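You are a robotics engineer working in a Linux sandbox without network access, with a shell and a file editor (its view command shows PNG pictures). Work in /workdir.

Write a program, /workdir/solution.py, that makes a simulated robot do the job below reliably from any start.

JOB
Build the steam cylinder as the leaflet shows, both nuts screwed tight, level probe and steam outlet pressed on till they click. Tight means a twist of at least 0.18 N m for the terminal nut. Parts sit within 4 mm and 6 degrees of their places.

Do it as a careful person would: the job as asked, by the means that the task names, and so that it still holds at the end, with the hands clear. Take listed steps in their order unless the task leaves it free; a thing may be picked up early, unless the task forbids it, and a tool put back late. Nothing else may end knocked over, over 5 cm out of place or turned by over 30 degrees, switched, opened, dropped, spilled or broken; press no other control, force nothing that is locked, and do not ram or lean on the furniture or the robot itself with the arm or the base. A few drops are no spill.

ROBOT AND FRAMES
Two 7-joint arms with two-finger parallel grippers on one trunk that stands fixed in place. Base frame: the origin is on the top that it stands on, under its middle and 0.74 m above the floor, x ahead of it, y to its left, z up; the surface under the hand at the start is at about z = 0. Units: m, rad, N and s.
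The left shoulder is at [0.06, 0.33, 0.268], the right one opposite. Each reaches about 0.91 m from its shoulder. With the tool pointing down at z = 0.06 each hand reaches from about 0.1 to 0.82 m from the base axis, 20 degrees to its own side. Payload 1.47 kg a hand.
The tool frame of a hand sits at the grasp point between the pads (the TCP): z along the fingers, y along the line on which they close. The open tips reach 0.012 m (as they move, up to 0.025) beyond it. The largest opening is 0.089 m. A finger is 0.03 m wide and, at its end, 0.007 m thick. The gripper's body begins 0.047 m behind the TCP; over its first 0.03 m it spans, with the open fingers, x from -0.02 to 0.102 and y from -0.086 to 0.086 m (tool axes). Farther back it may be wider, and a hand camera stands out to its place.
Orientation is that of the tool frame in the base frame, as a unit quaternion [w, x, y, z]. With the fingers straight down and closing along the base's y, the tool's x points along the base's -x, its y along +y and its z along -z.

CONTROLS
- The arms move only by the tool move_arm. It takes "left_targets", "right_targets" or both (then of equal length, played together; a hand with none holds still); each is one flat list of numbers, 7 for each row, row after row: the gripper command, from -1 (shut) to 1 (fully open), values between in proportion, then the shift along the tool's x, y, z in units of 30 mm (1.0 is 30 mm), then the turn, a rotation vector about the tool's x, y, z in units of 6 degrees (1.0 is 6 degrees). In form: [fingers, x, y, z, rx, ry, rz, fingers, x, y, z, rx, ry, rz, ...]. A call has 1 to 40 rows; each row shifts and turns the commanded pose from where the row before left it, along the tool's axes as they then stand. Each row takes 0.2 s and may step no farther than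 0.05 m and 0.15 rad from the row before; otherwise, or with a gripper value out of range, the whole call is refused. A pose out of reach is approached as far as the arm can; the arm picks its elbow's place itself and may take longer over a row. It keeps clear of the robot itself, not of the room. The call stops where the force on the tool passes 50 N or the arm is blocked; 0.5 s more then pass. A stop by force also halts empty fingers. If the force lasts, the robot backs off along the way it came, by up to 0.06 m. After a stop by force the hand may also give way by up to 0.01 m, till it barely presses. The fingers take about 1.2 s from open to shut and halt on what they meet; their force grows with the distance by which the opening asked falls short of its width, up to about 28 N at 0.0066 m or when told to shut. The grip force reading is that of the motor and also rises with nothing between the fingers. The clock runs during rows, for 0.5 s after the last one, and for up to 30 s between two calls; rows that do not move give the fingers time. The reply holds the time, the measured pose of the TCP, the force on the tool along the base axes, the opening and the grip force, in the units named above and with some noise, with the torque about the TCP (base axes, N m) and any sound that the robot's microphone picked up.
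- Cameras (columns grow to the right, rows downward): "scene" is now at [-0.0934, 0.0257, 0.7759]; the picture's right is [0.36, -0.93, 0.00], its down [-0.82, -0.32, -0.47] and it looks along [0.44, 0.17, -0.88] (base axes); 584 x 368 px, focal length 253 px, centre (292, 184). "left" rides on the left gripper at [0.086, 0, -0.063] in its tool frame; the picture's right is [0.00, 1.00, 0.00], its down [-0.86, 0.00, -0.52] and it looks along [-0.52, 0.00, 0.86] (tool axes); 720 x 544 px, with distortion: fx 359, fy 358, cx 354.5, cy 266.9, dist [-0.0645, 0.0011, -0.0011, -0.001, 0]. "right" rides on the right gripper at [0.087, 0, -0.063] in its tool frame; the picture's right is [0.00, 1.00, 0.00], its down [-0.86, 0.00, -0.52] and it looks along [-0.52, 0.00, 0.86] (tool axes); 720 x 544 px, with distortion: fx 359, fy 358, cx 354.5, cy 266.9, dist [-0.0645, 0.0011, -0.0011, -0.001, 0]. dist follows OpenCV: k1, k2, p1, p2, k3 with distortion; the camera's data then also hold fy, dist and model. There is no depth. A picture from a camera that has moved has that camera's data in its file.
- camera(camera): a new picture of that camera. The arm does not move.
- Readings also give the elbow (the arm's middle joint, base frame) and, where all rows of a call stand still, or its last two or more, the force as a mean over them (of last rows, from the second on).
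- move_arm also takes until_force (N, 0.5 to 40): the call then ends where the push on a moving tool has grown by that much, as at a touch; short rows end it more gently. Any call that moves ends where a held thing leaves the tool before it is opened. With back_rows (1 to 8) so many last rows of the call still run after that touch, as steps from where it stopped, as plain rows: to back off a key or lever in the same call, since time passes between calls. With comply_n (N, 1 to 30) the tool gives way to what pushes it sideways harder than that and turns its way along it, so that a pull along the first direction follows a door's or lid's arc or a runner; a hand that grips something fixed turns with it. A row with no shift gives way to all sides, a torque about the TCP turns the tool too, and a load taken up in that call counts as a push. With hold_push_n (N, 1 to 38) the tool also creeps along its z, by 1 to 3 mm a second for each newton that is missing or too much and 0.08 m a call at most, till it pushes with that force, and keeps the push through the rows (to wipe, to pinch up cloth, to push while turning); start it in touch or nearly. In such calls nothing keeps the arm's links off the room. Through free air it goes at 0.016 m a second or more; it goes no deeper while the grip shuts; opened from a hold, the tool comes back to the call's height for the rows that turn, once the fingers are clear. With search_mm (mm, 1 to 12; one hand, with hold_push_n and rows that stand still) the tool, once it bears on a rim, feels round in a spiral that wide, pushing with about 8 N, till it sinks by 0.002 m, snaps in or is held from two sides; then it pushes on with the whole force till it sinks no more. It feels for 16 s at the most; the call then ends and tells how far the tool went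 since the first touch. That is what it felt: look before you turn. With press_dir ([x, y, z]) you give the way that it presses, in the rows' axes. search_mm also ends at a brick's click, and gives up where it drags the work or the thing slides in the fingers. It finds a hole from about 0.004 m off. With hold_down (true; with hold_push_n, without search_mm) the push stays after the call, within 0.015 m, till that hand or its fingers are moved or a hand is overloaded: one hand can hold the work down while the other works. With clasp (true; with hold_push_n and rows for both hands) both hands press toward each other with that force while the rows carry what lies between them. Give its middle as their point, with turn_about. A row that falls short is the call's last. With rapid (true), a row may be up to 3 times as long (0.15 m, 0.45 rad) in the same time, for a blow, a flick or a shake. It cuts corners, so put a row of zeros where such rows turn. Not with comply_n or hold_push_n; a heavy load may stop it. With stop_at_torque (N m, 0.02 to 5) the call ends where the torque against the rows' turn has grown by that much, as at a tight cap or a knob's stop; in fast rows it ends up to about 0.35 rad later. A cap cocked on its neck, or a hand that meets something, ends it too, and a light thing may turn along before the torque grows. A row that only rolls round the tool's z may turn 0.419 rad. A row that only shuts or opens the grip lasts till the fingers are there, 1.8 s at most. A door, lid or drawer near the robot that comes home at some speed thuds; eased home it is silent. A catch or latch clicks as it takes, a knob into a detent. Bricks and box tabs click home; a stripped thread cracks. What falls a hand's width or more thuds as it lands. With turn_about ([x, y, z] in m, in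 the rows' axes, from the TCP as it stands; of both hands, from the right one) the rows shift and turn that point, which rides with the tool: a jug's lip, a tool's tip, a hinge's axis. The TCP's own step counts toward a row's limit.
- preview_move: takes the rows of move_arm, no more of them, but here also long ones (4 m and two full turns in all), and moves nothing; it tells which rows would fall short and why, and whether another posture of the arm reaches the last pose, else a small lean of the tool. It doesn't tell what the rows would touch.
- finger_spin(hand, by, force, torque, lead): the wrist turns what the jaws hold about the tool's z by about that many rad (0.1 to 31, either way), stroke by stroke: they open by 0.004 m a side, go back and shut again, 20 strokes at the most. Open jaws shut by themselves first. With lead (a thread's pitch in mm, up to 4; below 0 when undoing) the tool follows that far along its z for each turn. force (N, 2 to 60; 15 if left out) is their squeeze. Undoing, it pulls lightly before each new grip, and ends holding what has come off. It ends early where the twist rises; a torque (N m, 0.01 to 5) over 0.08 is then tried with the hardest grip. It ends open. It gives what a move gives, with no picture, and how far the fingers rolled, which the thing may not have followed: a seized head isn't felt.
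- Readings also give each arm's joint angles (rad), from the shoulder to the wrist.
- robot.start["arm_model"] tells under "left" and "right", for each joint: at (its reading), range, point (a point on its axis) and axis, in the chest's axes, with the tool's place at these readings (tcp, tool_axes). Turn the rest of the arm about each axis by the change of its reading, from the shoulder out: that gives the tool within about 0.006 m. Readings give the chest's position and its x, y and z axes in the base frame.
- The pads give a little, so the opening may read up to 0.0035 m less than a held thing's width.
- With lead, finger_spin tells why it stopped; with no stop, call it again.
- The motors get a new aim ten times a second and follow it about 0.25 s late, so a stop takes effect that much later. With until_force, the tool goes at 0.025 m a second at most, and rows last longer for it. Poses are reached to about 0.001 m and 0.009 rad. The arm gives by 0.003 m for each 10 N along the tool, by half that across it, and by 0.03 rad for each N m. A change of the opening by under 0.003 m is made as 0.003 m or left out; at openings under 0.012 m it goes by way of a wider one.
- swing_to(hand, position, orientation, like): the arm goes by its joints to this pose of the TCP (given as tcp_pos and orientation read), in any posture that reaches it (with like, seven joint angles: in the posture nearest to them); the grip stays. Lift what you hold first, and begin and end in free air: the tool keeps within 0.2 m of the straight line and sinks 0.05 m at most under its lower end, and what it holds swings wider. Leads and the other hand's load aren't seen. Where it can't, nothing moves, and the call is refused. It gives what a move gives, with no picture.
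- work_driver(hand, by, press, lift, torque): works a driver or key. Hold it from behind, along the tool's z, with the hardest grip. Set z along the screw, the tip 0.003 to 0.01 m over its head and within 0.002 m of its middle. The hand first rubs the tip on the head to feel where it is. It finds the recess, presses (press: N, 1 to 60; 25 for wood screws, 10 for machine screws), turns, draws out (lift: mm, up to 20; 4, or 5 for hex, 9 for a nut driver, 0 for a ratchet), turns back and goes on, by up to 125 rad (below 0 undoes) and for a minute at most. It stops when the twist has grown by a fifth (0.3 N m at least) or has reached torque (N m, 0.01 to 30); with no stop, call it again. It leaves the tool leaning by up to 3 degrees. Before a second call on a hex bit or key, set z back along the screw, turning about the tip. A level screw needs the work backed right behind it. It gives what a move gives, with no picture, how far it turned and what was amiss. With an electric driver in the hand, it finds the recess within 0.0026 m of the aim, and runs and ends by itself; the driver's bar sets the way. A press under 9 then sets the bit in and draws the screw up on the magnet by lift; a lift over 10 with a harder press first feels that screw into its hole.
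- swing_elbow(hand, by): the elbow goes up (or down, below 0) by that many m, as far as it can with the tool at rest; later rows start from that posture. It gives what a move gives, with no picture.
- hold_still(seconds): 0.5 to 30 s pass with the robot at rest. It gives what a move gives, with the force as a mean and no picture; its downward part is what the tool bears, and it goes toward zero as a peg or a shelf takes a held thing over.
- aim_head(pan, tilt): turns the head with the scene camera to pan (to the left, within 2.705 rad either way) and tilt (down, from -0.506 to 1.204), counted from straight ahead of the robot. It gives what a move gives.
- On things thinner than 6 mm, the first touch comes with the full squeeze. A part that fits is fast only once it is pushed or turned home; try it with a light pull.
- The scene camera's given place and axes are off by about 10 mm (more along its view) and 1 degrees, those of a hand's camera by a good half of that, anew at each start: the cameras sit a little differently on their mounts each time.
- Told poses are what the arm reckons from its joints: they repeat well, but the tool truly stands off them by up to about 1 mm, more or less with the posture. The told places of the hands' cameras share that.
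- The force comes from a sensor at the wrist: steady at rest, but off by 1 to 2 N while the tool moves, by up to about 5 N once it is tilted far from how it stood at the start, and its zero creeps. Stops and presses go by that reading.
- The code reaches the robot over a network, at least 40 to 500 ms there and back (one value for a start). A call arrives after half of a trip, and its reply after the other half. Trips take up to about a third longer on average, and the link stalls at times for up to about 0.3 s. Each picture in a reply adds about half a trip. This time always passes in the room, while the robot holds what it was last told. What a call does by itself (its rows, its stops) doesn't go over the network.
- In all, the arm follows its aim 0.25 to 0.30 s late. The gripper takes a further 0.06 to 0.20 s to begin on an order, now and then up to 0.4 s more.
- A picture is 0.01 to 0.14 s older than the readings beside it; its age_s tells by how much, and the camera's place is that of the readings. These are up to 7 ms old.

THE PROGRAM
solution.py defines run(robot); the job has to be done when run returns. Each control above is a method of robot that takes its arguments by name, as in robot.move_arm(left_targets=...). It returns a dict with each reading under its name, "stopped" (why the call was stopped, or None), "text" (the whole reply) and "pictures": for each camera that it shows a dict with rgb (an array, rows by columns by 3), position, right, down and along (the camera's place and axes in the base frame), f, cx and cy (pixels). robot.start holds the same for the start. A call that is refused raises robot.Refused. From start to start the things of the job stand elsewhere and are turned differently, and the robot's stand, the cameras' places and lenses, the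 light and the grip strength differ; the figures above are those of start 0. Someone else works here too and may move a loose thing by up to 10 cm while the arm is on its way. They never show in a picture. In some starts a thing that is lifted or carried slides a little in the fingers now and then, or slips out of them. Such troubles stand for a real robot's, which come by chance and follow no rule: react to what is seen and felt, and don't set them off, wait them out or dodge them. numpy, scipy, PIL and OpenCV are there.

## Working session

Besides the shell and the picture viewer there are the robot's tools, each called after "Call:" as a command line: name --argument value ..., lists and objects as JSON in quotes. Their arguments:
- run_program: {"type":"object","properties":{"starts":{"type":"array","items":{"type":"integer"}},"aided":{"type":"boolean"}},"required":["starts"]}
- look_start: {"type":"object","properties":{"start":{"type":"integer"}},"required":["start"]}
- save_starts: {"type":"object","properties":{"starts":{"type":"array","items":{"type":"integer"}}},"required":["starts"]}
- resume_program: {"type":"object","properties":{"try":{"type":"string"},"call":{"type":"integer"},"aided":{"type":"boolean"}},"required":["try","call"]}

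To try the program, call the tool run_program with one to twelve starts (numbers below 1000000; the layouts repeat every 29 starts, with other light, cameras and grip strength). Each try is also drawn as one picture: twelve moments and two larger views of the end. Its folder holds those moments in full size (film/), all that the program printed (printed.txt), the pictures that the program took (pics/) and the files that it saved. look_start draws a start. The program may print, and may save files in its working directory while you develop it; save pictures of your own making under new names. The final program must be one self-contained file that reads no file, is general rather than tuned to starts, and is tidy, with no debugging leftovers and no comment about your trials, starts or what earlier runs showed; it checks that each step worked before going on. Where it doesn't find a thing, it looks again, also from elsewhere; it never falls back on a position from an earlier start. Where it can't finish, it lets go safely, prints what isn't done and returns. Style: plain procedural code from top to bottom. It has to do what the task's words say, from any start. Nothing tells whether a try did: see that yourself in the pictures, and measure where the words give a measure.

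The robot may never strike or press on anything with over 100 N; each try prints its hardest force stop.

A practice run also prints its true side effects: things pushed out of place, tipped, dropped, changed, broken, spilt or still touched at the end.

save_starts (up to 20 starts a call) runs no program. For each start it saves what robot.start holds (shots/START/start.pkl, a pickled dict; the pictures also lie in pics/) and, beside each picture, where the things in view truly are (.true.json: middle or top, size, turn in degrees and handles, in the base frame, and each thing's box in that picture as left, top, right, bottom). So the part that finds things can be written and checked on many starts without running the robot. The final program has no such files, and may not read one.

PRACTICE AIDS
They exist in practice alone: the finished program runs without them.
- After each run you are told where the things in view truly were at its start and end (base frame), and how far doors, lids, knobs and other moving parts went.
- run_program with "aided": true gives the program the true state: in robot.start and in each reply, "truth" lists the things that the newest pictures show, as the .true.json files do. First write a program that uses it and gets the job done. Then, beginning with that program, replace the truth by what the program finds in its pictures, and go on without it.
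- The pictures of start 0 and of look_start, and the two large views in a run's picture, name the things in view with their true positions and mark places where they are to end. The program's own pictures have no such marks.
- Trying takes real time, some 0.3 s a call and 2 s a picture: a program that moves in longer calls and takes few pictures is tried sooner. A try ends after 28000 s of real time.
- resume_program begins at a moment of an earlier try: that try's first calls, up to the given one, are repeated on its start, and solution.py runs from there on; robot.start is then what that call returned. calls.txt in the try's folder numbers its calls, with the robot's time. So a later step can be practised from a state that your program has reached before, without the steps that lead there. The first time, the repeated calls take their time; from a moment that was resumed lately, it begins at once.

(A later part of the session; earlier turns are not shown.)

```bash
cd /workdir; cat src/a_head.py src/b_motion.py src/c_solids.py src/d_kit.py
```

```text
"""Builds the steam cylinder from its kit, in the order of the leaflet.

Lengths are in metres and poses are 4 x 4 matrices in the base frame. Every part is
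described by a few tubes and boxes; these serve both to measure its pose from the
edges in the hand cameras' pictures and to keep the grippers clear of it.
"""
from contextlib import suppress
from functools import lru_cache
from itertools import accumulate, islice, product

import cv2
import numpy as np
from scipy.ndimage import map_coordinates
from scipy.spatial.transform import Rotation

HANDS = ("left", "right")
UP = np.array([0.0, 0.0, 1.0])
FULL_OPENING = 0.0889

ROBOT = {}    # the robot, its arm model and its newest readings
AIM = {}      # commanded pose of each hand
OPENING = {}  # commanded opening of each hand
CLICKS = []   # when the microphone heard something snap home


class Trouble(Exception):
    """A step did not go as planned."""


# ---------------------------------------------------------------- poses

def shift(x=0.0, y=0.0, z=0.0):
    pose = np.eye(4)
    pose[:3, 3] = x, y, z
    return pose


def turn(vector):
    pose = np.eye(4)
    pose[:3, :3] = cv2.Rodrigues(np.array(vector, float))[0]
    return pose


def about_z(degrees):
    return turn([0, 0, np.radians(degrees)])


def about_y(degrees):
    return turn([0, np.radians(degrees), 0])


def turn_vector(matrix):
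    return cv2.Rodrigues(matrix[:3, :3])[0].ravel()


def inverse(pose):
    return np.linalg.inv(pose)


def apply(pose, points):
    return (pose[:3, :3] @ np.transpose(points)).T + pose[:3, 3]


def unit(vectors):
    return vectors / np.maximum(np.linalg.norm(vectors, axis=-1, keepdims=True), 1e-12)


def heading(vector):
    return np.degrees(np.arctan2(vector[1], vector[0]))


def tilt(pose):
    return np.degrees(np.arccos(np.clip(pose[2, 2], -1, 1)))


def wrapped(degrees, period=360):
    return (degrees + period / 2) % period - period / 2


def is_near(pose, other, distance, degrees):
    return (np.linalg.norm(pose[:3, 3] - other[:3, 3]) < distance
            and np.linalg.norm(turn_vector(inverse(pose) @ other)) < np.radians(degrees))


def hand_pose(point, yaw, lean=0.0):
    """Fingers down at point, the camera looking towards yaw; lean swings the fingers that way."""
    return shift(*point) @ about_z(yaw) @ about_y(180 - lean)


# ---------------------------------------------------------------- arms

def call(control, **arguments):
    reply = getattr(ROBOT["robot"], control)(**arguments)
    ROBOT["now"].update(reply)
    if any(line.startswith("heard") and "snap" in line for line in reply["text"].splitlines()):
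        CLICKS.append(reply["time_s"])
    return reply


def other_hand(hand):
    return HANDS[1 - HANDS.index(hand)]


def reading(hand, name):
    return ROBOT["now"][hand + "_" + name]


def tool_pose(hand):
    w, x, y, z = reading(hand, "orientation")
    pose = shift(*reading(hand, "tcp_pos"))
    pose[:3, :3] = Rotation.from_quat([x, y, z, w]).as_matrix()
    return pose


def arm_model(told):
    """The arm in the base frame, with each joint as a twist matrix."""
    model = {key: np.array(value, float) for key, value in told.items()}
    model["point"] += ROBOT["now"]["chest position"]
    model["tool"] = shift(*(model["tcp"] + ROBOT["now"]["chest position"]))
    model["tool"][:3, :3] = model["tool_axes"].T
    model["twists"] = np.zeros((7, 4, 4))
    model["twists"][:, :3, :3] = np.cross(np.eye(3), model["axis"][:, None])
    model["twists"][:, :3, 3] = np.cross(model["point"], model["axis"])
    return model


def arm_chain(model, joints):
    """For each link the pose that takes it from where the model has it to where these angles put it."""
    change, twists = (joints - model["at"])[:, None, None], model["twists"]
    steps = np.eye(4) + np.sin(change) * twists + (1 - np.cos(change)) * twists @ twists
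    return np.array(list(accumulate(steps, np.matmul)))


def solve_arm(model, goal, elbow):
    """Joint angles that put the tool at goal with the third joint at elbow, or None."""
    outward = apply(goal, [0, 0, -0.2]) - model["point"][0]
    joints = np.array([np.radians(heading(outward)) * model["axis"][0, 2], 0.2, elbow, 1.6, 0, 1.3, 0])
    moving = [0, 1, 3, 4, 5, 6]
    for count in range(20):
        links = arm_chain(model, joints)
        tool, twists = links[6] @ model["tool"], links @ model["twists"] @ inverse(links)
        axes = twists[:, [2, 0, 1], [1, 2, 0]]
        error = np.concatenate([goal[:3, 3] - tool[:3, 3], 0.3 * turn_vector(goal @ inverse(tool))])
        if count == 0:
            joints[6] = error[3:] @ axes[6] / 0.3
        elif np.linalg.norm(error) < 3e-4:
            return wrapped(joints, 2 * np.pi)
        else:
            jacobian = np.hstack([(twists @ tool[:, 3])[:, :3], 0.3 * axes])[moving]
            step = np.linalg.solve(jacobian @ jacobian.T + 2e-5 * np.eye(6), jacobian @ error)
            joints[moving] += step * min(1, 0.5 / max(abs(step).max(), 1e-9))
    return None


def posture(hand, goal):
    """Joint angles that reach goal with the elbow up and well inside the limits, or None."""
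    model = ROBOT["arms"][hand]
    for elbow in (0, 0.5, -0.5):
        joints = solve_arm(model, goal, elbow)
        if joints is None or joints[3] < 0.55:
            return None
        if (joints > model["range"][:, 0] + 0.08).all() and (joints < model["range"][:, 1] - 0.08).all() and joints[5] > 0.2:
            return joints
    return None


def poses_between(start, goal, step):
    """Poses along the straight way, both ends included, at most step apart."""
    travel, spin = goal[:3, 3] - start[:3, 3], turn_vector(inverse(start) @ goal)
    count = int(np.clip(np.ceil(max(np.linalg.norm(travel) / step, np.linalg.norm(spin) / 0.13)), 1, 40))
    return [shift(*(travel * share)) @ start @ turn(spin * share) for share in np.linspace(0, 1, count + 1)]


def rows_to(hand, goal, step):
    """The arguments for move_arm that take the hand straight to goal."""
    poses, rows = poses_between(AIM[hand], goal, step), []
    for before, after in zip(poses, poses[1:]):
        change = inverse(before) @ after
        rows += [np.clip(2 * OPENING[hand] / FULL_OPENING - 1, -1, 1), *change[:3, 3] / 0.03, *turn_vector(change) / np.radians(6)]
    return {hand + "_targets": [float(value) for value in rows]}


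def reachable(hand, goal):
    return "every row is in reach" in ROBOT["robot"].preview_move(**rows_to(hand, goal, 0.04))["text"]


def move(hand, goal, step=0.03, **options):
    """Moves in a straight line. With options, a stop is left for the caller to judge."""
    start = AIM[hand]
    reply = call("move_arm", **rows_to(hand, goal, step), **options)
    reached = tool_pose(hand)
    short = "out of reach" in reply["text"]
    if reply["stopped"] and "until_force" in options and not short:
        way = unit(goal[:3, 3] - start[:3, 3])
        AIM[hand] = shift(*(way * (way @ (reached[:3, 3] - goal[:3, 3])))) @ goal
    elif reply["stopped"] or short or "hold_push_n" in options:
        AIM[hand] = reached
    else:
        AIM[hand] = goal
    if short or (reply["stopped"] and not options):
        raise Trouble("the %s hand was stopped: %s" % (hand, reply["stopped"] or "out of reach"))
    return reply


def settle(hand, goal, tip=(0, 0, 0)):
    """Trims away what the joints' friction leaves between the tool's point tip and its place at goal."""
    for _ in range(3):
        error = apply(goal, tip) - apply(tool_pose(hand), tip)
        if np.linalg.norm(error[:2]) < 0.0003:
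            break
        move(hand, shift(*(0.7 * error[:2])) @ AIM[hand])


def jaws(hand, opening):
    OPENING[hand] = opening
    move(hand, AIM[hand])
    return reading(hand, "gripper_width")


def swing(hand, goal):
    """Goes by the joints to goal, through free air. False if the arm cannot take that pose."""
    joints = posture(hand, goal)
    if joints is None:
        return False
    x, y, z, w = Rotation.from_matrix(goal[:3, :3]).as_quat().tolist()
    try:
        reply = call("swing_to", hand=hand, position=goal[:3, 3].tolist(), orientation=[w, x, y, z],
                     like=joints.tolist())
    except ROBOT["robot"].Refused:
        return False
    AIM[hand] = tool_pose(hand) if reply["stopped"] else goal
    if reply["stopped"]:
        raise Trouble("the %s hand was stopped: %s" % (hand, reply["stopped"]))
    return True


def connect(robot):
    ROBOT.update(robot=robot, now=dict(robot.start), arms={})
    for hand in HANDS:
        ROBOT["arms"][hand] = arm_model(robot.start["arm_model"][hand])
        AIM[hand] = tool_pose(hand)
        OPENING[hand] = reading(hand, "gripper_width")

# ---------------------------------------------------------------- solids

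def tube(radius, bottom, top, hole=0, x=0, y=0, edges=True, name=None):
    """An upright tube, given in mm. Without edges it only hides and blocks."""
    return {"round": True, "edges": edges, "name": name, "centre": np.array([x, y, (bottom + top) / 2]) / 1000,
            "size": np.array([radius, radius, (top - bottom) / 2]) / 1000, "hole": hole / 1000}


def box(x0, x1, y0, y1, z0, z1, edges=True, name=None):
    """A box, given in mm."""
    low, high = np.array([x0, y0, z0]) / 1000, np.array([x1, y1, z1]) / 1000
    return {"round": False, "edges": edges, "name": name, "centre": (low + high) / 2, "size": abs(high - low) / 2}


def placed(solid, pose):
    """The solid moved to a pose that is upright and turned by a multiple of a right angle."""
    return dict(solid, centre=apply(pose, solid["centre"]), size=abs(pose[:3, :3]).round() @ solid["size"])


def top_of(solid):
    return solid["centre"][2] + solid["size"][2]


def distance_to(solid, points):
    """Distance of points from a solid; below zero inside it."""
    local = points - solid["centre"]
    if solid["round"]:
        radial = np.hypot(local[:, 0], local[:, 1])
        side = radial - solid["size"][0]
        if solid["hole"]:
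            side = np.maximum(side, solid["hole"] - radial)
        beyond = np.array([side, abs(local[:, 2]) - solid["size"][2]]).T
    else:
        beyond = abs(local) - solid["size"]
    return np.linalg.norm(np.maximum(beyond, 0), axis=1) + np.minimum(beyond.max(axis=1), 0)


def hidden_by(solid, points, eye):
    """Which of the points the solid hides from the eye."""
    local, ray = points - solid["centre"], eye - points + 1e-9
    size = solid["size"] - 0.00015
    near, far = (-size - local) / ray, (size - local) / ray
    first, last = np.maximum(np.minimum(near, far).max(axis=1), 0), np.minimum(np.maximum(near, far).min(axis=1), 1)
    if not solid["round"] or not (first < last).any():
        return first < last
    square = (ray[:, :2] ** 2).sum(axis=1)
    middle = -(local[:, :2] * ray[:, :2]).sum(axis=1) / square
    miss = (local[:, :2] ** 2).sum(axis=1) / square - middle ** 2
    outer = np.sqrt(np.maximum(size[0] ** 2 / square - miss, 0))
    inner = np.sqrt(np.maximum((solid["hole"] + 0.00015) ** 2 / square - miss, 0)) * (solid["hole"] > 0)
    first, last = np.maximum(first, middle - outer), np.minimum(last, middle + outer)
    return (first < last) & ((first < middle - inner) | (last > middle + inner))


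def edges_of(solid, spacing, eye=None):
    """Points along a solid's edges and their directions, with a tube's outline as seen from eye."""
    size, curves = solid["size"], []

    def line(middle, axis):
        count = int(np.clip(2 * size[axis] / spacing, 1, 60))
        direction = np.tile(np.eye(3)[axis], (count, 1))
        curves.append((middle + direction * size[axis] * ((2 * np.arange(count) + 1) / count - 1)[:, None], direction))

    if solid["round"]:
        for radius in filter(None, (size[0], solid["hole"])):
            angle = np.linspace(0, 2 * np.pi, int(np.clip(6.3 * radius / spacing, 8, 100)), endpoint=False)
            spoke = np.c_[np.cos(angle), np.sin(angle), 0 * angle]
            along = np.c_[-spoke[:, 1], spoke[:, 0], 0 * angle]
            curves += [(radius * spoke + side * size[2] * UP, along) for side in (-1, 1)]
        if eye is None:
            angles = np.linspace(0, 2 * np.pi, int(np.clip(6.3 * size[0] / spacing, 4, 40)), endpoint=False)
        else:
            towards = eye - solid["centre"]
            spread = np.arccos(min(1, size[0] / max(np.hypot(*towards[:2]), 1e-9)))
            angles = np.radians(heading(towards)) + np.array([-spread, spread] if spread else [])
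        for angle in angles:
            line(size[0] * np.array([np.cos(angle), np.sin(angle), 0]), 2)
    else:
        for axis in range(3):
            for signs in ((0, -1, -1), (0, -1, 1), (0, 1, -1), (0, 1, 1)):
                line(size * np.roll(signs, axis), axis)
    points, directions = map(np.vstack, zip(*curves))
    return points + solid["centre"], directions


def finger_reach(opening):
    """How far the fingertips stand beyond the TCP; they move on an arc."""
    return np.sqrt(0.055 ** 2 - (opening / 2 - 0.009) ** 2) - 0.03004


def fingers(opening, closing_to=None):
    """Both fingers in the tool's frame; with closing_to, the room that they sweep."""
    narrow = opening if closing_to is None else closing_to
    inner, outer, tip = 500 * narrow, 500 * opening, 1000 * finger_reach(narrow)
    solids = []
    for side in (-1, 1):
        solids += [box(-15, 15, side * inner, side * (outer + 7), tip - 10, tip),
                   box(-15, 15, side * inner, side * (outer + 13), tip - 44, tip - 10),
                   box(-15, 15, side * (inner + 2), side * (outer + 26), tip - 56, tip - 44),
                   box(-15, 15, side * (inner + 2), side * (outer + 47), -92, tip - 56)]
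    return solids


HAND_BODY = [box(-25, 25, -53, 53, -80, -44), box(-37, 37, -53, 53, -150, -80), box(-54, -30, -16, 16, -120, -78),
             box(66, 104, -16, 16, -98, -53), box(30, 66, -8, 8, -125, -78), tube(54, -178, -150), tube(42, -290, -178)]


# ---------------------------------------------------------------- the kit

BOARD_TOP = 0.012
ELECTRODE_STANDS = ((0.075, -0.162, 0.11), (0.075, -0.227, 0.11))

# Solids in mm. The board and the shell count z from the table, each part from its own bottom.
SOLIDS = {
    "board": [box(-170, 170, -420, 420, 0, 12), tube(11, 12, 48, x=-35, y=-290)]
    + [box(33, 117, y - 9.5, y + 9.5, 12, 50) for y in (-162, -227)]
    + [box(-164, -6, y - 5, y + 5, 12, 22) for y in (165, 215)]
    + [box(-146, -114, y - 4, y + 4, 12, 22) for y in (-30, 30)]
    + [tube(7, 12, 21, x=-35, y=y) for y in (-160, -220)]
    + [box(-80, 80, -80, 80, 12, 20, edges=False)],
    "shell": [tube(80.7, 133, 149, hole=76.1, name="rim"), tube(76.4, 131, 137.4, hole=68),
              tube(18.9, 24, 43.2, hole=15.7, name="socket"),
              box(-34.5, 34.5, 44.1, 56, 24, 53.5, name="slot"), box(-34.5, 34.5, -56, -44.1, 24, 53.5, name="slot"),
              tube(74, 12, 132, hole=67.5, edges=False), tube(68, 12, 24, edges=False)],
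    "strainer": [tube(15.1, 2.5, 85.5), tube(6.4, 85.5, 107, name="peg"), tube(13, 0, 2.5, edges=False)],
    "electrode": [tube(6.65, 78.5, 117.2, name="collar"), tube(2.85, 117.2, 159.4, name="stud"), box(-1.1, 1.1, -30, 30, 0, 86.4)],
    "bar": [box(-13, 13, -63, 63, 0, 10)] + [tube(9.4, 9.9, 10, y=y) for y in (-50, 0, 50)],
    "gasket": [tube(75.5, 0, 4.9, hole=68.8)],
    "lid": [tube(75.6, 0, 5.6), tube(12, 5.6, 24, hole=8.8, name="boss"), tube(8.9, 5.6, 13.7, hole=4.8, x=-48, name="boss")]
    + [tube(10.8, 5.6, 19.6, hole=3.4, y=y) for y in (-50, 50)],
    "washer": [tube(12, 0, 4.7, hole=3.7)],
    "nut": [tube(12.8, 4, 14, hole=3.1), tube(7.4, 0, 4, hole=3.9)],
    "probe": [tube(8, 34.5, 55.8), tube(2.4, 0.3, 34.5)],
    "outlet": [tube(16.9, 15, 18.5, hole=8.5), tube(16.7, 0, 15, hole=13.2), tube(11.4, 18.5, 45.8, hole=8.5)],
}

SYMMETRY = {"bar": 180, "electrode": 180, "lid": 360}  # the other parts are round

# Colour against the shell's white, as ranges of log(red / green), log(blue / green) and log(green).
COLOURS = {
    "strainer": ((-2.0, -0.3), (-2.0, -0.15), (-3.0, 0.3)),
    "bar": ((0.38, 0.72), (-2.0, -0.38), (-1.3, 0.1)),
    "gasket": ((0.55, 2.0), (-0.45, 0.1), (-2.2, -0.3)),
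    "lid": ((-0.07, 0.07), (-0.07, 0.07), (-0.36, 0.6)),
    "washer": ((-0.1, 0.12), (-0.08, 0.2), (-2.8, -1.05)),
    "nut": ((0.05, 0.42), (-1.5, -0.5), (-2.0, 0.6)),
    "probe": ((0.05, 0.42), (-5.0, -0.75), (-1.6, 0.5)),
    "outlet": ((-0.4, -0.04), (0.06, 0.4), (-3.0, -0.4)),
}

# Inner and outer radius of the patch of colour that a part makes from above.
PATCHES = {"strainer": (0, 0.018), "bar": (0, 0.05), "gasket": (0.066, 0.078), "lid": (0, 0.072),
           "washer": (0, 0.012), "nut": (0, 0.012), "probe": (0, 0.01), "outlet": (0, 0.018)}

# How a part can lie, as tilt and the step in which to try headings; then the tilts it takes across an edge.
RESTS = {
    "strainer": (((0, 360), (90, 6)), ()),
    "electrode": (((94, 5),), ()),
    "bar": (((0, 5),), ()),
    "gasket": (((0, 360),), ()),
    "lid": (((0, 6),), ()),
    "washer": (((0, 360),), ()),
    "nut": (((0, 360), (180, 360), (90, 20)), ((62, 20), (118, 20), (25, 30), (155, 30))),
    "probe": (((90, 10),), ((77, 10), (103, 10))),
    "outlet": (((101, 12), (0, 360), (180, 360)), ((77, 12), (125, 12))),
}


# The leaflet's order: each part with the place of its bottom in the cylinder's frame, in mm, and its turn.
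STEPS = [("strainer", 0, 0, 24, 0), ("electrode", 0, 50, 24, 90), ("electrode", 0, -50, 24, 90), ("bar", 0, 0, 112, 0),
         ("gasket", 0, 0, 137, 0), ("lid", 0, 0, 142, 0), ("washer", 0, 50, 162, 0), ("washer", 0, -50, 162, 0),
         ("nut", 0, 50, 167, 0), ("nut", 0, -50, 167, 0), ("probe", -48, 0, 122, 0), ("outlet", 0, 0, 150, 0)]

# How high above its place a part is let go.
LET_GO = {"gasket": 0.0115, "nut": 0.006, "probe": 0.023, "outlet": 0.001}

# How high above its first guide a part is held for a last look, where it can slide far in the fingers.
HOVER = {"electrode": 0.036}

# What a part has to find on its way down, from the top.
GUIDES = {"strainer": ("socket",), "electrode": ("slot",), "bar": ("stud", "collar", "peg"), "gasket": ("rim",),
          "lid": ("stud", "rim"), "washer": ("stud",), "nut": ("stud",), "probe": ("boss",), "outlet": ("boss",)}

PINS = ("stud", "collar", "peg")  # these may lean

NUT_WIDTH, PITCH, TIGHT_TORQUE = 0.0256, 0.001, 0.25
```

```bash
cd /workdir; cat src/e_vision.py src/f_find.py
```

```text
# ---------------------------------------------------------------- measuring in pictures

MOUNT = {hand: np.eye(4) for hand in HANDS}  # true camera pose in the frame of the told one
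WHITE = {}                                   # the shell's colour as each camera sees it


def edge_field(image, blur):
    """For each pixel a complex number: twice the angle of the edge there, and how clear it is."""
    smooth = cv2.GaussianBlur(image, (0, 0), blur)
    across, down = cv2.Sobel(smooth, -1, 1, 0) / 8, cv2.Sobel(smooth, -1, 0, 1) / 8
    xx, yy, xy = (cv2.GaussianBlur(p.sum(axis=2), (0, 0), blur) for p in (across ** 2, down ** 2, across * down))
    floor = (0.035 * smooth.mean(axis=2) + 1.5) ** 2 / blur
    return ((xx - yy + 2j * xy) / (xx + yy + floor)).astype(np.complex64)


def make_view(hand, picture, tool, opening):
    told = shift(*picture["position"])
    told[:3, :3] = Rotation.from_matrix(np.array([picture[k] for k in ("right", "down", "along")]).T).as_matrix()
    image = picture["rgb"].astype(np.float32)
    return {"hand": hand, "told": told, "tool": tool, "opening": opening, "lens": picture,
            "image": cv2.GaussianBlur(image, (0, 0), 0.7), "sharp": edge_field(image, 0.8), "soft": edge_field(image, 1.6)}


def look(hand):
    picture = call("camera", camera=hand)["pictures"][hand]
    return make_view(hand, picture, tool_pose(hand), reading(hand, "gripper_width"))


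def camera_pose(view):
    return view["told"] @ MOUNT[view["hand"]]


def project(view, points):
    """Pixels of points given in the camera's frame."""
    lens = view["lens"]
    k1, k2, p1, p2, k3 = lens["dist"]
    depth = np.maximum(points[..., 2], 1e-3)
    x, y = points[..., 0] / depth, points[..., 1] / depth
    square = np.minimum(x * x + y * y, 3)
    gain = 1 + square * (k1 + square * (k2 + square * k3))
    return np.stack([lens["f"] * (x * gain + 2 * p1 * x * y + p2 * (square + 2 * x * x)) + lens["cx"],
                     lens["fy"] * (y * gain + p1 * (square + 2 * y * y) + 2 * p2 * x * y) + lens["cy"]], axis=-1)


def in_picture(view, pixels):
    rows, columns = view["sharp"].shape
    return (pixels[..., 0] > 3) & (pixels[..., 0] < columns - 4) & (pixels[..., 1] > 3) & (pixels[..., 1] < rows - 4)


def in_sight(view, points, others):
    """Which base frame points are neither outside the picture nor behind the fingers or the others."""
    camera = camera_pose(view)
    seen = in_picture(view, project(view, apply(inverse(camera), points)))
    for solids, pose in [(fingers(view["opening"] + 0.0005), view["tool"])] + others:
        back = inverse(pose)
        local, eye = apply(back, points[seen]), apply(back, camera[:3, 3])
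        seen[seen] = ~np.any([hidden_by(solid, local, eye) for solid in solids], axis=0)
    return seen


def outline(view, solids, pose, others):
    """The body's edge points that the view shows, in the body's frame, and the edges' normals in the picture."""
    camera = camera_pose(view)
    eye = apply(inverse(pose), camera[:3, 3])
    spacing = 4 * np.linalg.norm(eye - solids[0]["centre"]) / view["lens"]["f"]
    points, directions = map(np.vstack, zip(*[edges_of(s, spacing, eye) for s in solids if s["edges"]]))
    seen = in_sight(view, apply(pose, points), [(solids, pose)] + others)
    points, directions = points[seen], directions[seen]
    to_camera = inverse(camera) @ pose
    along = unit(project(view, apply(to_camera, points + 1e-4 * directions)) - project(view, apply(to_camera, points)))
    return points, np.c_[-along[:, 1], along[:, 0]]


def sample(image, pixels):
    column, row = np.moveaxis(np.rint(pixels).astype(int), -1, 0)
    return image[np.clip(row, 0, image.shape[0] - 1), np.clip(column, 0, image.shape[1] - 1)]


def colours_at(view, points):
    return sample(view["image"], project(view, apply(inverse(camera_pose(view)), points)))


def agreement(view, field, pixels, normals):
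    """Per point, from -1 to 1: whether the picture has an edge there that runs the same way."""
    return (sample(view[field], pixels) * (normals[:, 0] - 1j * normals[:, 1]) ** 2).real * in_picture(view, pixels)


def scan(views, solids, pose, span, others, plane=np.eye(3)[:2]):
    """Slides the body in the plane, up to span either way, to where its edges match best. Gives score and pose."""
    nearest = min(np.linalg.norm(camera_pose(view)[:3, 3] - pose[:3, 3]) for view in views)
    steps = np.linspace(-span, span, 2 * int(span / (0.008 * nearest)) + 3)
    offsets = np.stack(np.meshgrid(steps, steps), axis=-1).reshape(-1, 2) @ plane
    total, count = 0, 5
    for view in views:
        points, normals = outline(view, solids, pose, others)
        keep = slice(None, None, 1 + len(points) // 150)
        back = inverse(camera_pose(view))
        moved = apply(back @ pose, points[keep]) + (offsets @ back[:3, :3].T)[:, None]
        total = total + agreement(view, "soft", project(view, moved), normals[keep]).sum(axis=1)
        count += len(points[keep])
    best = np.argmax(total)
    return total[best] / count, shift(*offsets[best]) @ pose


def nearest_edges(view, pixels, normals, reach):
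    """How far along each normal the picture's edge lies, and how much to trust it."""
    steps = np.arange(-reach - 1, reach + 1.01, 0.5)
    places = pixels[:, None] + steps[:, None] * normals[:, None]
    profile = np.stack([map_coordinates(view["image"][..., k], [places[..., 1], places[..., 0]], order=1, mode="nearest")
                        for k in range(3)], axis=-1)
    slope = np.linalg.norm(profile[:, 2:] - profile[:, :-2], axis=2)
    before, at, after, steps = slope[:, :-2], slope[:, 1:-1], slope[:, 2:], steps[2:-2]
    merit = np.sqrt(at) * (at > before) * (at >= after) * np.exp(-(steps / reach) ** 2)
    pick = np.arange(len(pixels)), np.argmax(merit, axis=1)
    bend = np.minimum(before[pick] - 2 * at[pick] + after[pick], -1e-6)
    found = steps[pick[1]] + np.clip(0.25 * (before[pick] - after[pick]) / bend, -0.3, 0.3)
    clear = agreement(view, "sharp", pixels + found[:, None] * normals, normals)
    return found, np.maximum(clear, 0) * (merit[pick] > 0)


def adjust(views, things, poses_for, spreads, others, reaches=(5, 3, 2, 2)):
    """Finds the values, each within about its spread of zero, for which the things' edges fit the views.

    Each thing is a list of solids, and poses_for(values, view) lists their poses. Gives the values and a score up to 1.
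    """
    spreads = np.array(spreads, float)
    scaled, score = np.zeros(len(spreads)), 0.0
    for reach in reaches:
        gaps, trusts, slopes = [], [], []
        for view in views:
            back = inverse(camera_pose(view))
            placed = list(zip(things, poses_for(scaled * spreads, view)))
            varied = [poses_for((scaled + 0.01 * way) * spreads, view) for way in np.eye(len(spreads))]
            for k, (solids, pose) in enumerate(placed):
                points, normals = outline(view, solids, pose, others + placed[:k] + placed[k + 1:])
                pixels = project(view, apply(back @ pose, points))
                gap, trust = nearest_edges(view, pixels, normals, reach)
                gaps.append(gap)
                trusts.append(trust)
                slopes.append(np.stack([((project(view, apply(back @ poses[k], points)) - pixels) * normals).sum(axis=1) / 0.01
                                        for poses in varied], axis=1))
        gaps, trusts, slopes = np.concatenate(gaps), np.concatenate(trusts), np.vstack(slopes)
        step = np.zeros(len(spreads))
        for _ in range(6):
            weights = trusts / (1 + ((gaps - slopes @ step) / (0.3 * reach)) ** 2)
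            step = np.linalg.solve((slopes.T * weights) @ slopes + np.eye(len(spreads)), (slopes.T * weights) @ gaps - scaled)
        scaled = scaled + step
        score = (trusts * np.exp(-((gaps - slopes @ step) / 0.9) ** 2)).sum() / (len(gaps) + 5)
    return scaled * spreads, score


def nudge(values):
    """The pose for three shifts and three turns."""
    return shift(*values[:3]) @ turn(values[3:6])


def refine(views, solids, pose, spreads, others, frame=None):
    """Fits a body's pose; spreads are three shifts in mm and three turns in degrees, along the frame's axes."""
    frame = shift(*apply(pose, solids[0]["centre"])) if frame is None else frame
    rest = inverse(frame) @ pose
    spreads = np.r_[np.array(spreads[:3]) / 1000, np.radians(spreads[3:])]
    values, score = adjust(views, [solids], lambda values, view: [frame @ nudge(values) @ rest], spreads, others)
    return score, frame @ nudge(values) @ rest


def follow(views, solids, pose, span, spreads, others):
    """Finds a body that has shifted sideways by up to span. Gives score and pose."""
    return refine(views, solids, scan(views, solids, pose, span, others)[1], spreads, others)

# ---------------------------------------------------------------- finding the parts

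SCENE = {"board": shift(z=-2), "shell": shift(z=-2)}  # their poses; far out of the way until they are found
BUILT = []   # solids of the cylinder as far as it is built
LOOSE = []   # the parts still to be fitted: {"kind", "pose"}


def bodies(without=None):
    """Everything known that can hide or obstruct a part, as solids and pose."""
    return [(BUILT, SCENE["shell"]), (SOLIDS["board"], SCENE["board"])] + [
        (SOLIDS[part["kind"]], part["pose"]) for part in LOOSE if part is not without]


def surface(solids, spacing=0.004):
    return np.vstack([edges_of(solid, spacing)[0] for solid in solids])


def middle(kind, pose):
    return apply(pose, SOLIDS[kind][0]["centre"])


def blockers(views, point, reach, without=None):
    """Those solids that lie near enough to the lines of sight to hide something within reach of the point."""
    lines = np.vstack([np.linspace(point, camera_pose(view)[:3, 3], 40) for view in views])
    near = [([solid for solid in solids if distance_to(solid, apply(inverse(pose), lines)).min() < reach + 0.006], pose)
            for solids, pose in bodies(without)]
    return [body for body in near if body[0]]


def coloured(view, kind, points):
    red, green, blue = np.log((colours_at(view, points) + 1) / WHITE[view["hand"]]).T
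    return np.all([(value > low) & (value < high)
                   for value, (low, high) in zip((red - green, blue - green, green), COLOURS[kind])], axis=0)


def colour_share(views, kind, pose, others):
    """How much of the part, if it stood at this pose, would show its colour."""
    core = dict(SOLIDS[kind][0])
    core["size"] = np.maximum(core["size"] - 0.003, 0.001)
    if core["round"] and core["hole"]:
        core["hole"] += 0.003
    points = apply(pose, surface([core]))
    hits = np.concatenate([coloured(view, kind, points[in_sight(view, points, others)]) for view in views])
    return hits.sum() / (len(hits) + 1)


def resting(kind, point, level, part_tilt, part_heading):
    """The pose of a part that rests on this level with its middle over the point."""
    pose = about_z(part_heading) @ about_y(part_tilt)
    lowest = apply(pose, surface(SOLIDS[kind], 0.002))[:, 2].min()
    return shift(*(point[:2] - middle(kind, pose)[:2]), level - lowest) @ pose


def levels_near(point):
    """Heights of the surfaces near the point that a part could rest on."""
    local = apply(inverse(SCENE["board"]), point)
    levels = [top_of(solid) for solid in SOLIDS["board"] if solid["edges"]
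              and distance_to(solid, np.array([[*local[:2], solid["centre"][2]]]))[0] < 0.03]
    if (abs(local[:2]) > SOLIDS["board"][0]["size"][:2] - 0.02).any():
        levels.append(0.0)
    return sorted(set(np.round(levels, 4)))


def rests_near(kind, point):
    """Poses in which the part could rest near the point, each with how far its fit may stray in mm and degrees."""
    stands = apply(SCENE["board"], ELECTRODE_STANDS)
    if kind == "electrode" and np.linalg.norm(stands[:, :2] - point[:2], axis=1).min() < 0.012:
        stand = shift(*point[:2], BOARD_TOP) @ about_z(heading(SCENE["board"][:3, 1]))
        return [(stand @ about_y(lean), (3, 3, 0.5, 1, 0.3, 1)) for lean in np.arange(-2.4, 2.5, 0.8)]
    level_rests, edge_rests = RESTS[kind]
    levels, rests, axis = levels_near(point), [], shift(*point[:2])
    for level in levels:
        for part_tilt, step in level_rests + (edge_rests if level < levels[-1] else ()):
            first = resting(kind, point, level, part_tilt, 0)
            spreads = (3, 3, 0.7, 0.1, 0.1, 4) if (part_tilt, step) in level_rests else (3, 3, 2, 5, 5, 5)
            rests += [(axis @ about_z(angle) @ inverse(axis) @ first, spreads) for angle in range(0, SYMMETRY.get(kind, 360), step)]
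    return rests


def support_gap(kind, pose):
    """How far the part, at this pose, would float above the board and the table; below zero it would sink into them."""
    points = apply(inverse(SCENE["board"]) @ pose, surface(SOLIDS[kind], 0.003))
    solids = [solid for solid in SOLIDS["board"] if solid["edges"]]
    return min(points[:, 2].min(), *(distance_to(solid, points).min() for solid in solids))


def by_colour(views, kind, fit, others):
    """The fit, with its score lowered where its colour is wrong."""
    score, pose = fit
    return score * (min(1, 0.3 + 1.4 * colour_share(views, kind, pose, others)) if kind in COLOURS else 1), pose


def judged(views, kind, fit, others):
    """The fit of a loose part, with its score lowered where its colour or its support is wrong."""
    score, pose = by_colour(views, kind, fit, others)
    if kind != "electrode" or tilt(pose) > 10:
        score *= np.exp(-(max(0, abs(support_gap(kind, pose)) - 0.0015) / 0.003) ** 2)
    return score, pose


def best(fits):
    return max(fits, key=lambda fit: fit[0])


def identify(views, kind, point, span, without=None):
    """Finds how a part lies within span of the point. Gives score and pose."""
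    views = [view for view in views if in_picture(view, project(view, apply(inverse(camera_pose(view)), point)))]
    if not views:
        return 0.0, None
    views = sorted(views, key=lambda view: np.linalg.norm(camera_pose(view)[:3, 3] - point))[:3]
    solids = SOLIDS[kind]
    others = blockers(views, point, span + np.linalg.norm(surface(solids) - solids[0]["centre"], axis=1).max(), without)
    rough = sorted((scan(views, solids, pose, span, others) + (spreads,) for pose, spreads in rests_near(kind, point)),
                   key=lambda fit: -fit[0])
    likely = sorted((judged(views, kind, fit[:2], others) + fit[2:] for fit in rough[:24]), key=lambda fit: -fit[0])
    return best(judged(views, kind, refine(views, solids, pose, spreads, others), others) for _, pose, spreads in likely[:6])


def patches(views, kind, count):
    """The places on and round the board where the kind's colour is thickest."""
    cell = 0.0025
    x, y = np.meshgrid(np.arange(-0.3, 0.32, cell), np.arange(-0.445, 0.445, cell))
    points = apply(SCENE["board"], np.c_[x.ravel(), y.ravel(), np.full(x.size, 0.024)])
    for view in views:
        view.setdefault("ground", in_sight(view, points, [(SOLIDS["shell"], SCENE["shell"])]))
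    votes = sum(coloured(view, kind, points) & view["ground"] for view in views) / (sum(view["ground"] for view in views) + 0.3)
    inner, outer = PATCHES[kind]
    steps = np.arange(-int(1.6 * outer / cell), int(1.6 * outer / cell) + 1) * cell
    radius = np.hypot(steps, steps[:, None])
    inside, around = (radius >= inner) & (radius <= outer), radius > 1.3 * outer
    strength = cv2.filter2D(votes.reshape(x.shape), -1, inside / inside.sum() - 0.7 * around / around.sum()).ravel()
    found = []
    while len(found) < count and strength.max() > 0.06:
        found.append(points[np.argmax(strength)])
        strength[np.linalg.norm(points - found[-1], axis=1) < 2 * outer] = 0
    return found


def leads(views, kind, count):
    """Scores and poses of what looks like such a part in these views, best first."""
    places = list(apply(SCENE["board"], ELECTRODE_STANDS)) if kind == "electrode" else patches(views, kind, count + 3)
    span = 0.004 if kind == "electrode" else 0.02 if kind in ("strainer", "bar") else 0.012
    found = []
    for score, pose in sorted((identify(views, kind, place, span) for place in places), key=lambda fit: -fit[0]):
        if score > 0.08 and all(np.linalg.norm(middle(kind, pose) - middle(kind, other)) > 0.015 for _, other in found):
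            found.append((score, pose))
    return found


def find_shell(views):
    """Searches the whole work area for the shell's rim. Gives score and pose."""
    return best(scan(views, SOLIDS["shell"][:2], shift(x, y), 0.04, [])
                for x in np.arange(0.24, 0.53, 0.07) for y in np.arange(-0.2, 0.45, 0.07))


def fit_mount(hand, views, names):
    """Adjusts how the camera sits on the hand, together with the named things' places. Gives the score."""
    def poses(values):
        return [SCENE[name] @ nudge([x, y, 0, 0, 0, angle]) for name, (x, y, angle) in zip(names, values[6:].reshape(-1, 3))]

    def poses_for(values, view):
        return camera_pose(view) @ inverse(nudge(values)) @ inverse(camera_pose(view)) @ poses(values)

    spreads = [0.004] * 3 + [0.01] * 3 + [0.003, 0.003, 0.03] * len(names)
    values, score = adjust(views, [SOLIDS[name] for name in names], poses_for, spreads, [], (5, 4, 3, 3, 2, 2))
    MOUNT[hand] = MOUNT[hand] @ nudge(values)
    SCENE.update(zip(names, poses(values)))
    return score


def calibrate(hand, round_views, far_views):
    """Measures the camera's mount, the shell and the board, from views all round the shell and others. Gives the score."""
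    rows, places = [], []
    for view in round_views:
        _, pose = best(scan([view], SOLIDS["shell"], shift(z=z) @ SCENE["shell"], 0.024, []) for z in np.linspace(-0.016, 0.016, 9))
        places.append(pose[:3, 3])
        rows.append(np.c_[-camera_pose(view)[:3, :3], np.eye(3)[:, :2]])
    rough = np.linalg.lstsq(np.vstack(rows), np.concatenate(places), rcond=None)[0]
    MOUNT[hand] = MOUNT[hand] @ shift(*rough[:3])
    SCENE["shell"] = shift(*rough[3:])
    score = fit_mount(hand, round_views, ["shell"])
    _, SCENE["board"] = best(scan(round_views, SOLIDS["board"], SCENE["shell"] @ about_z(angle), 0.006, [(SOLIDS["shell"], SCENE["shell"])])
                             for angle in np.arange(-5, 5.1, 0.5))
    fit_mount(hand, round_views + far_views, ["shell", "board"])
    rim = apply(SCENE["shell"], edges_of(tube(78.4, 148.9, 149), 0.01)[0])
    WHITE[hand] = np.median(np.vstack([colours_at(view, rim) for view in round_views]), axis=0)
    return score
```

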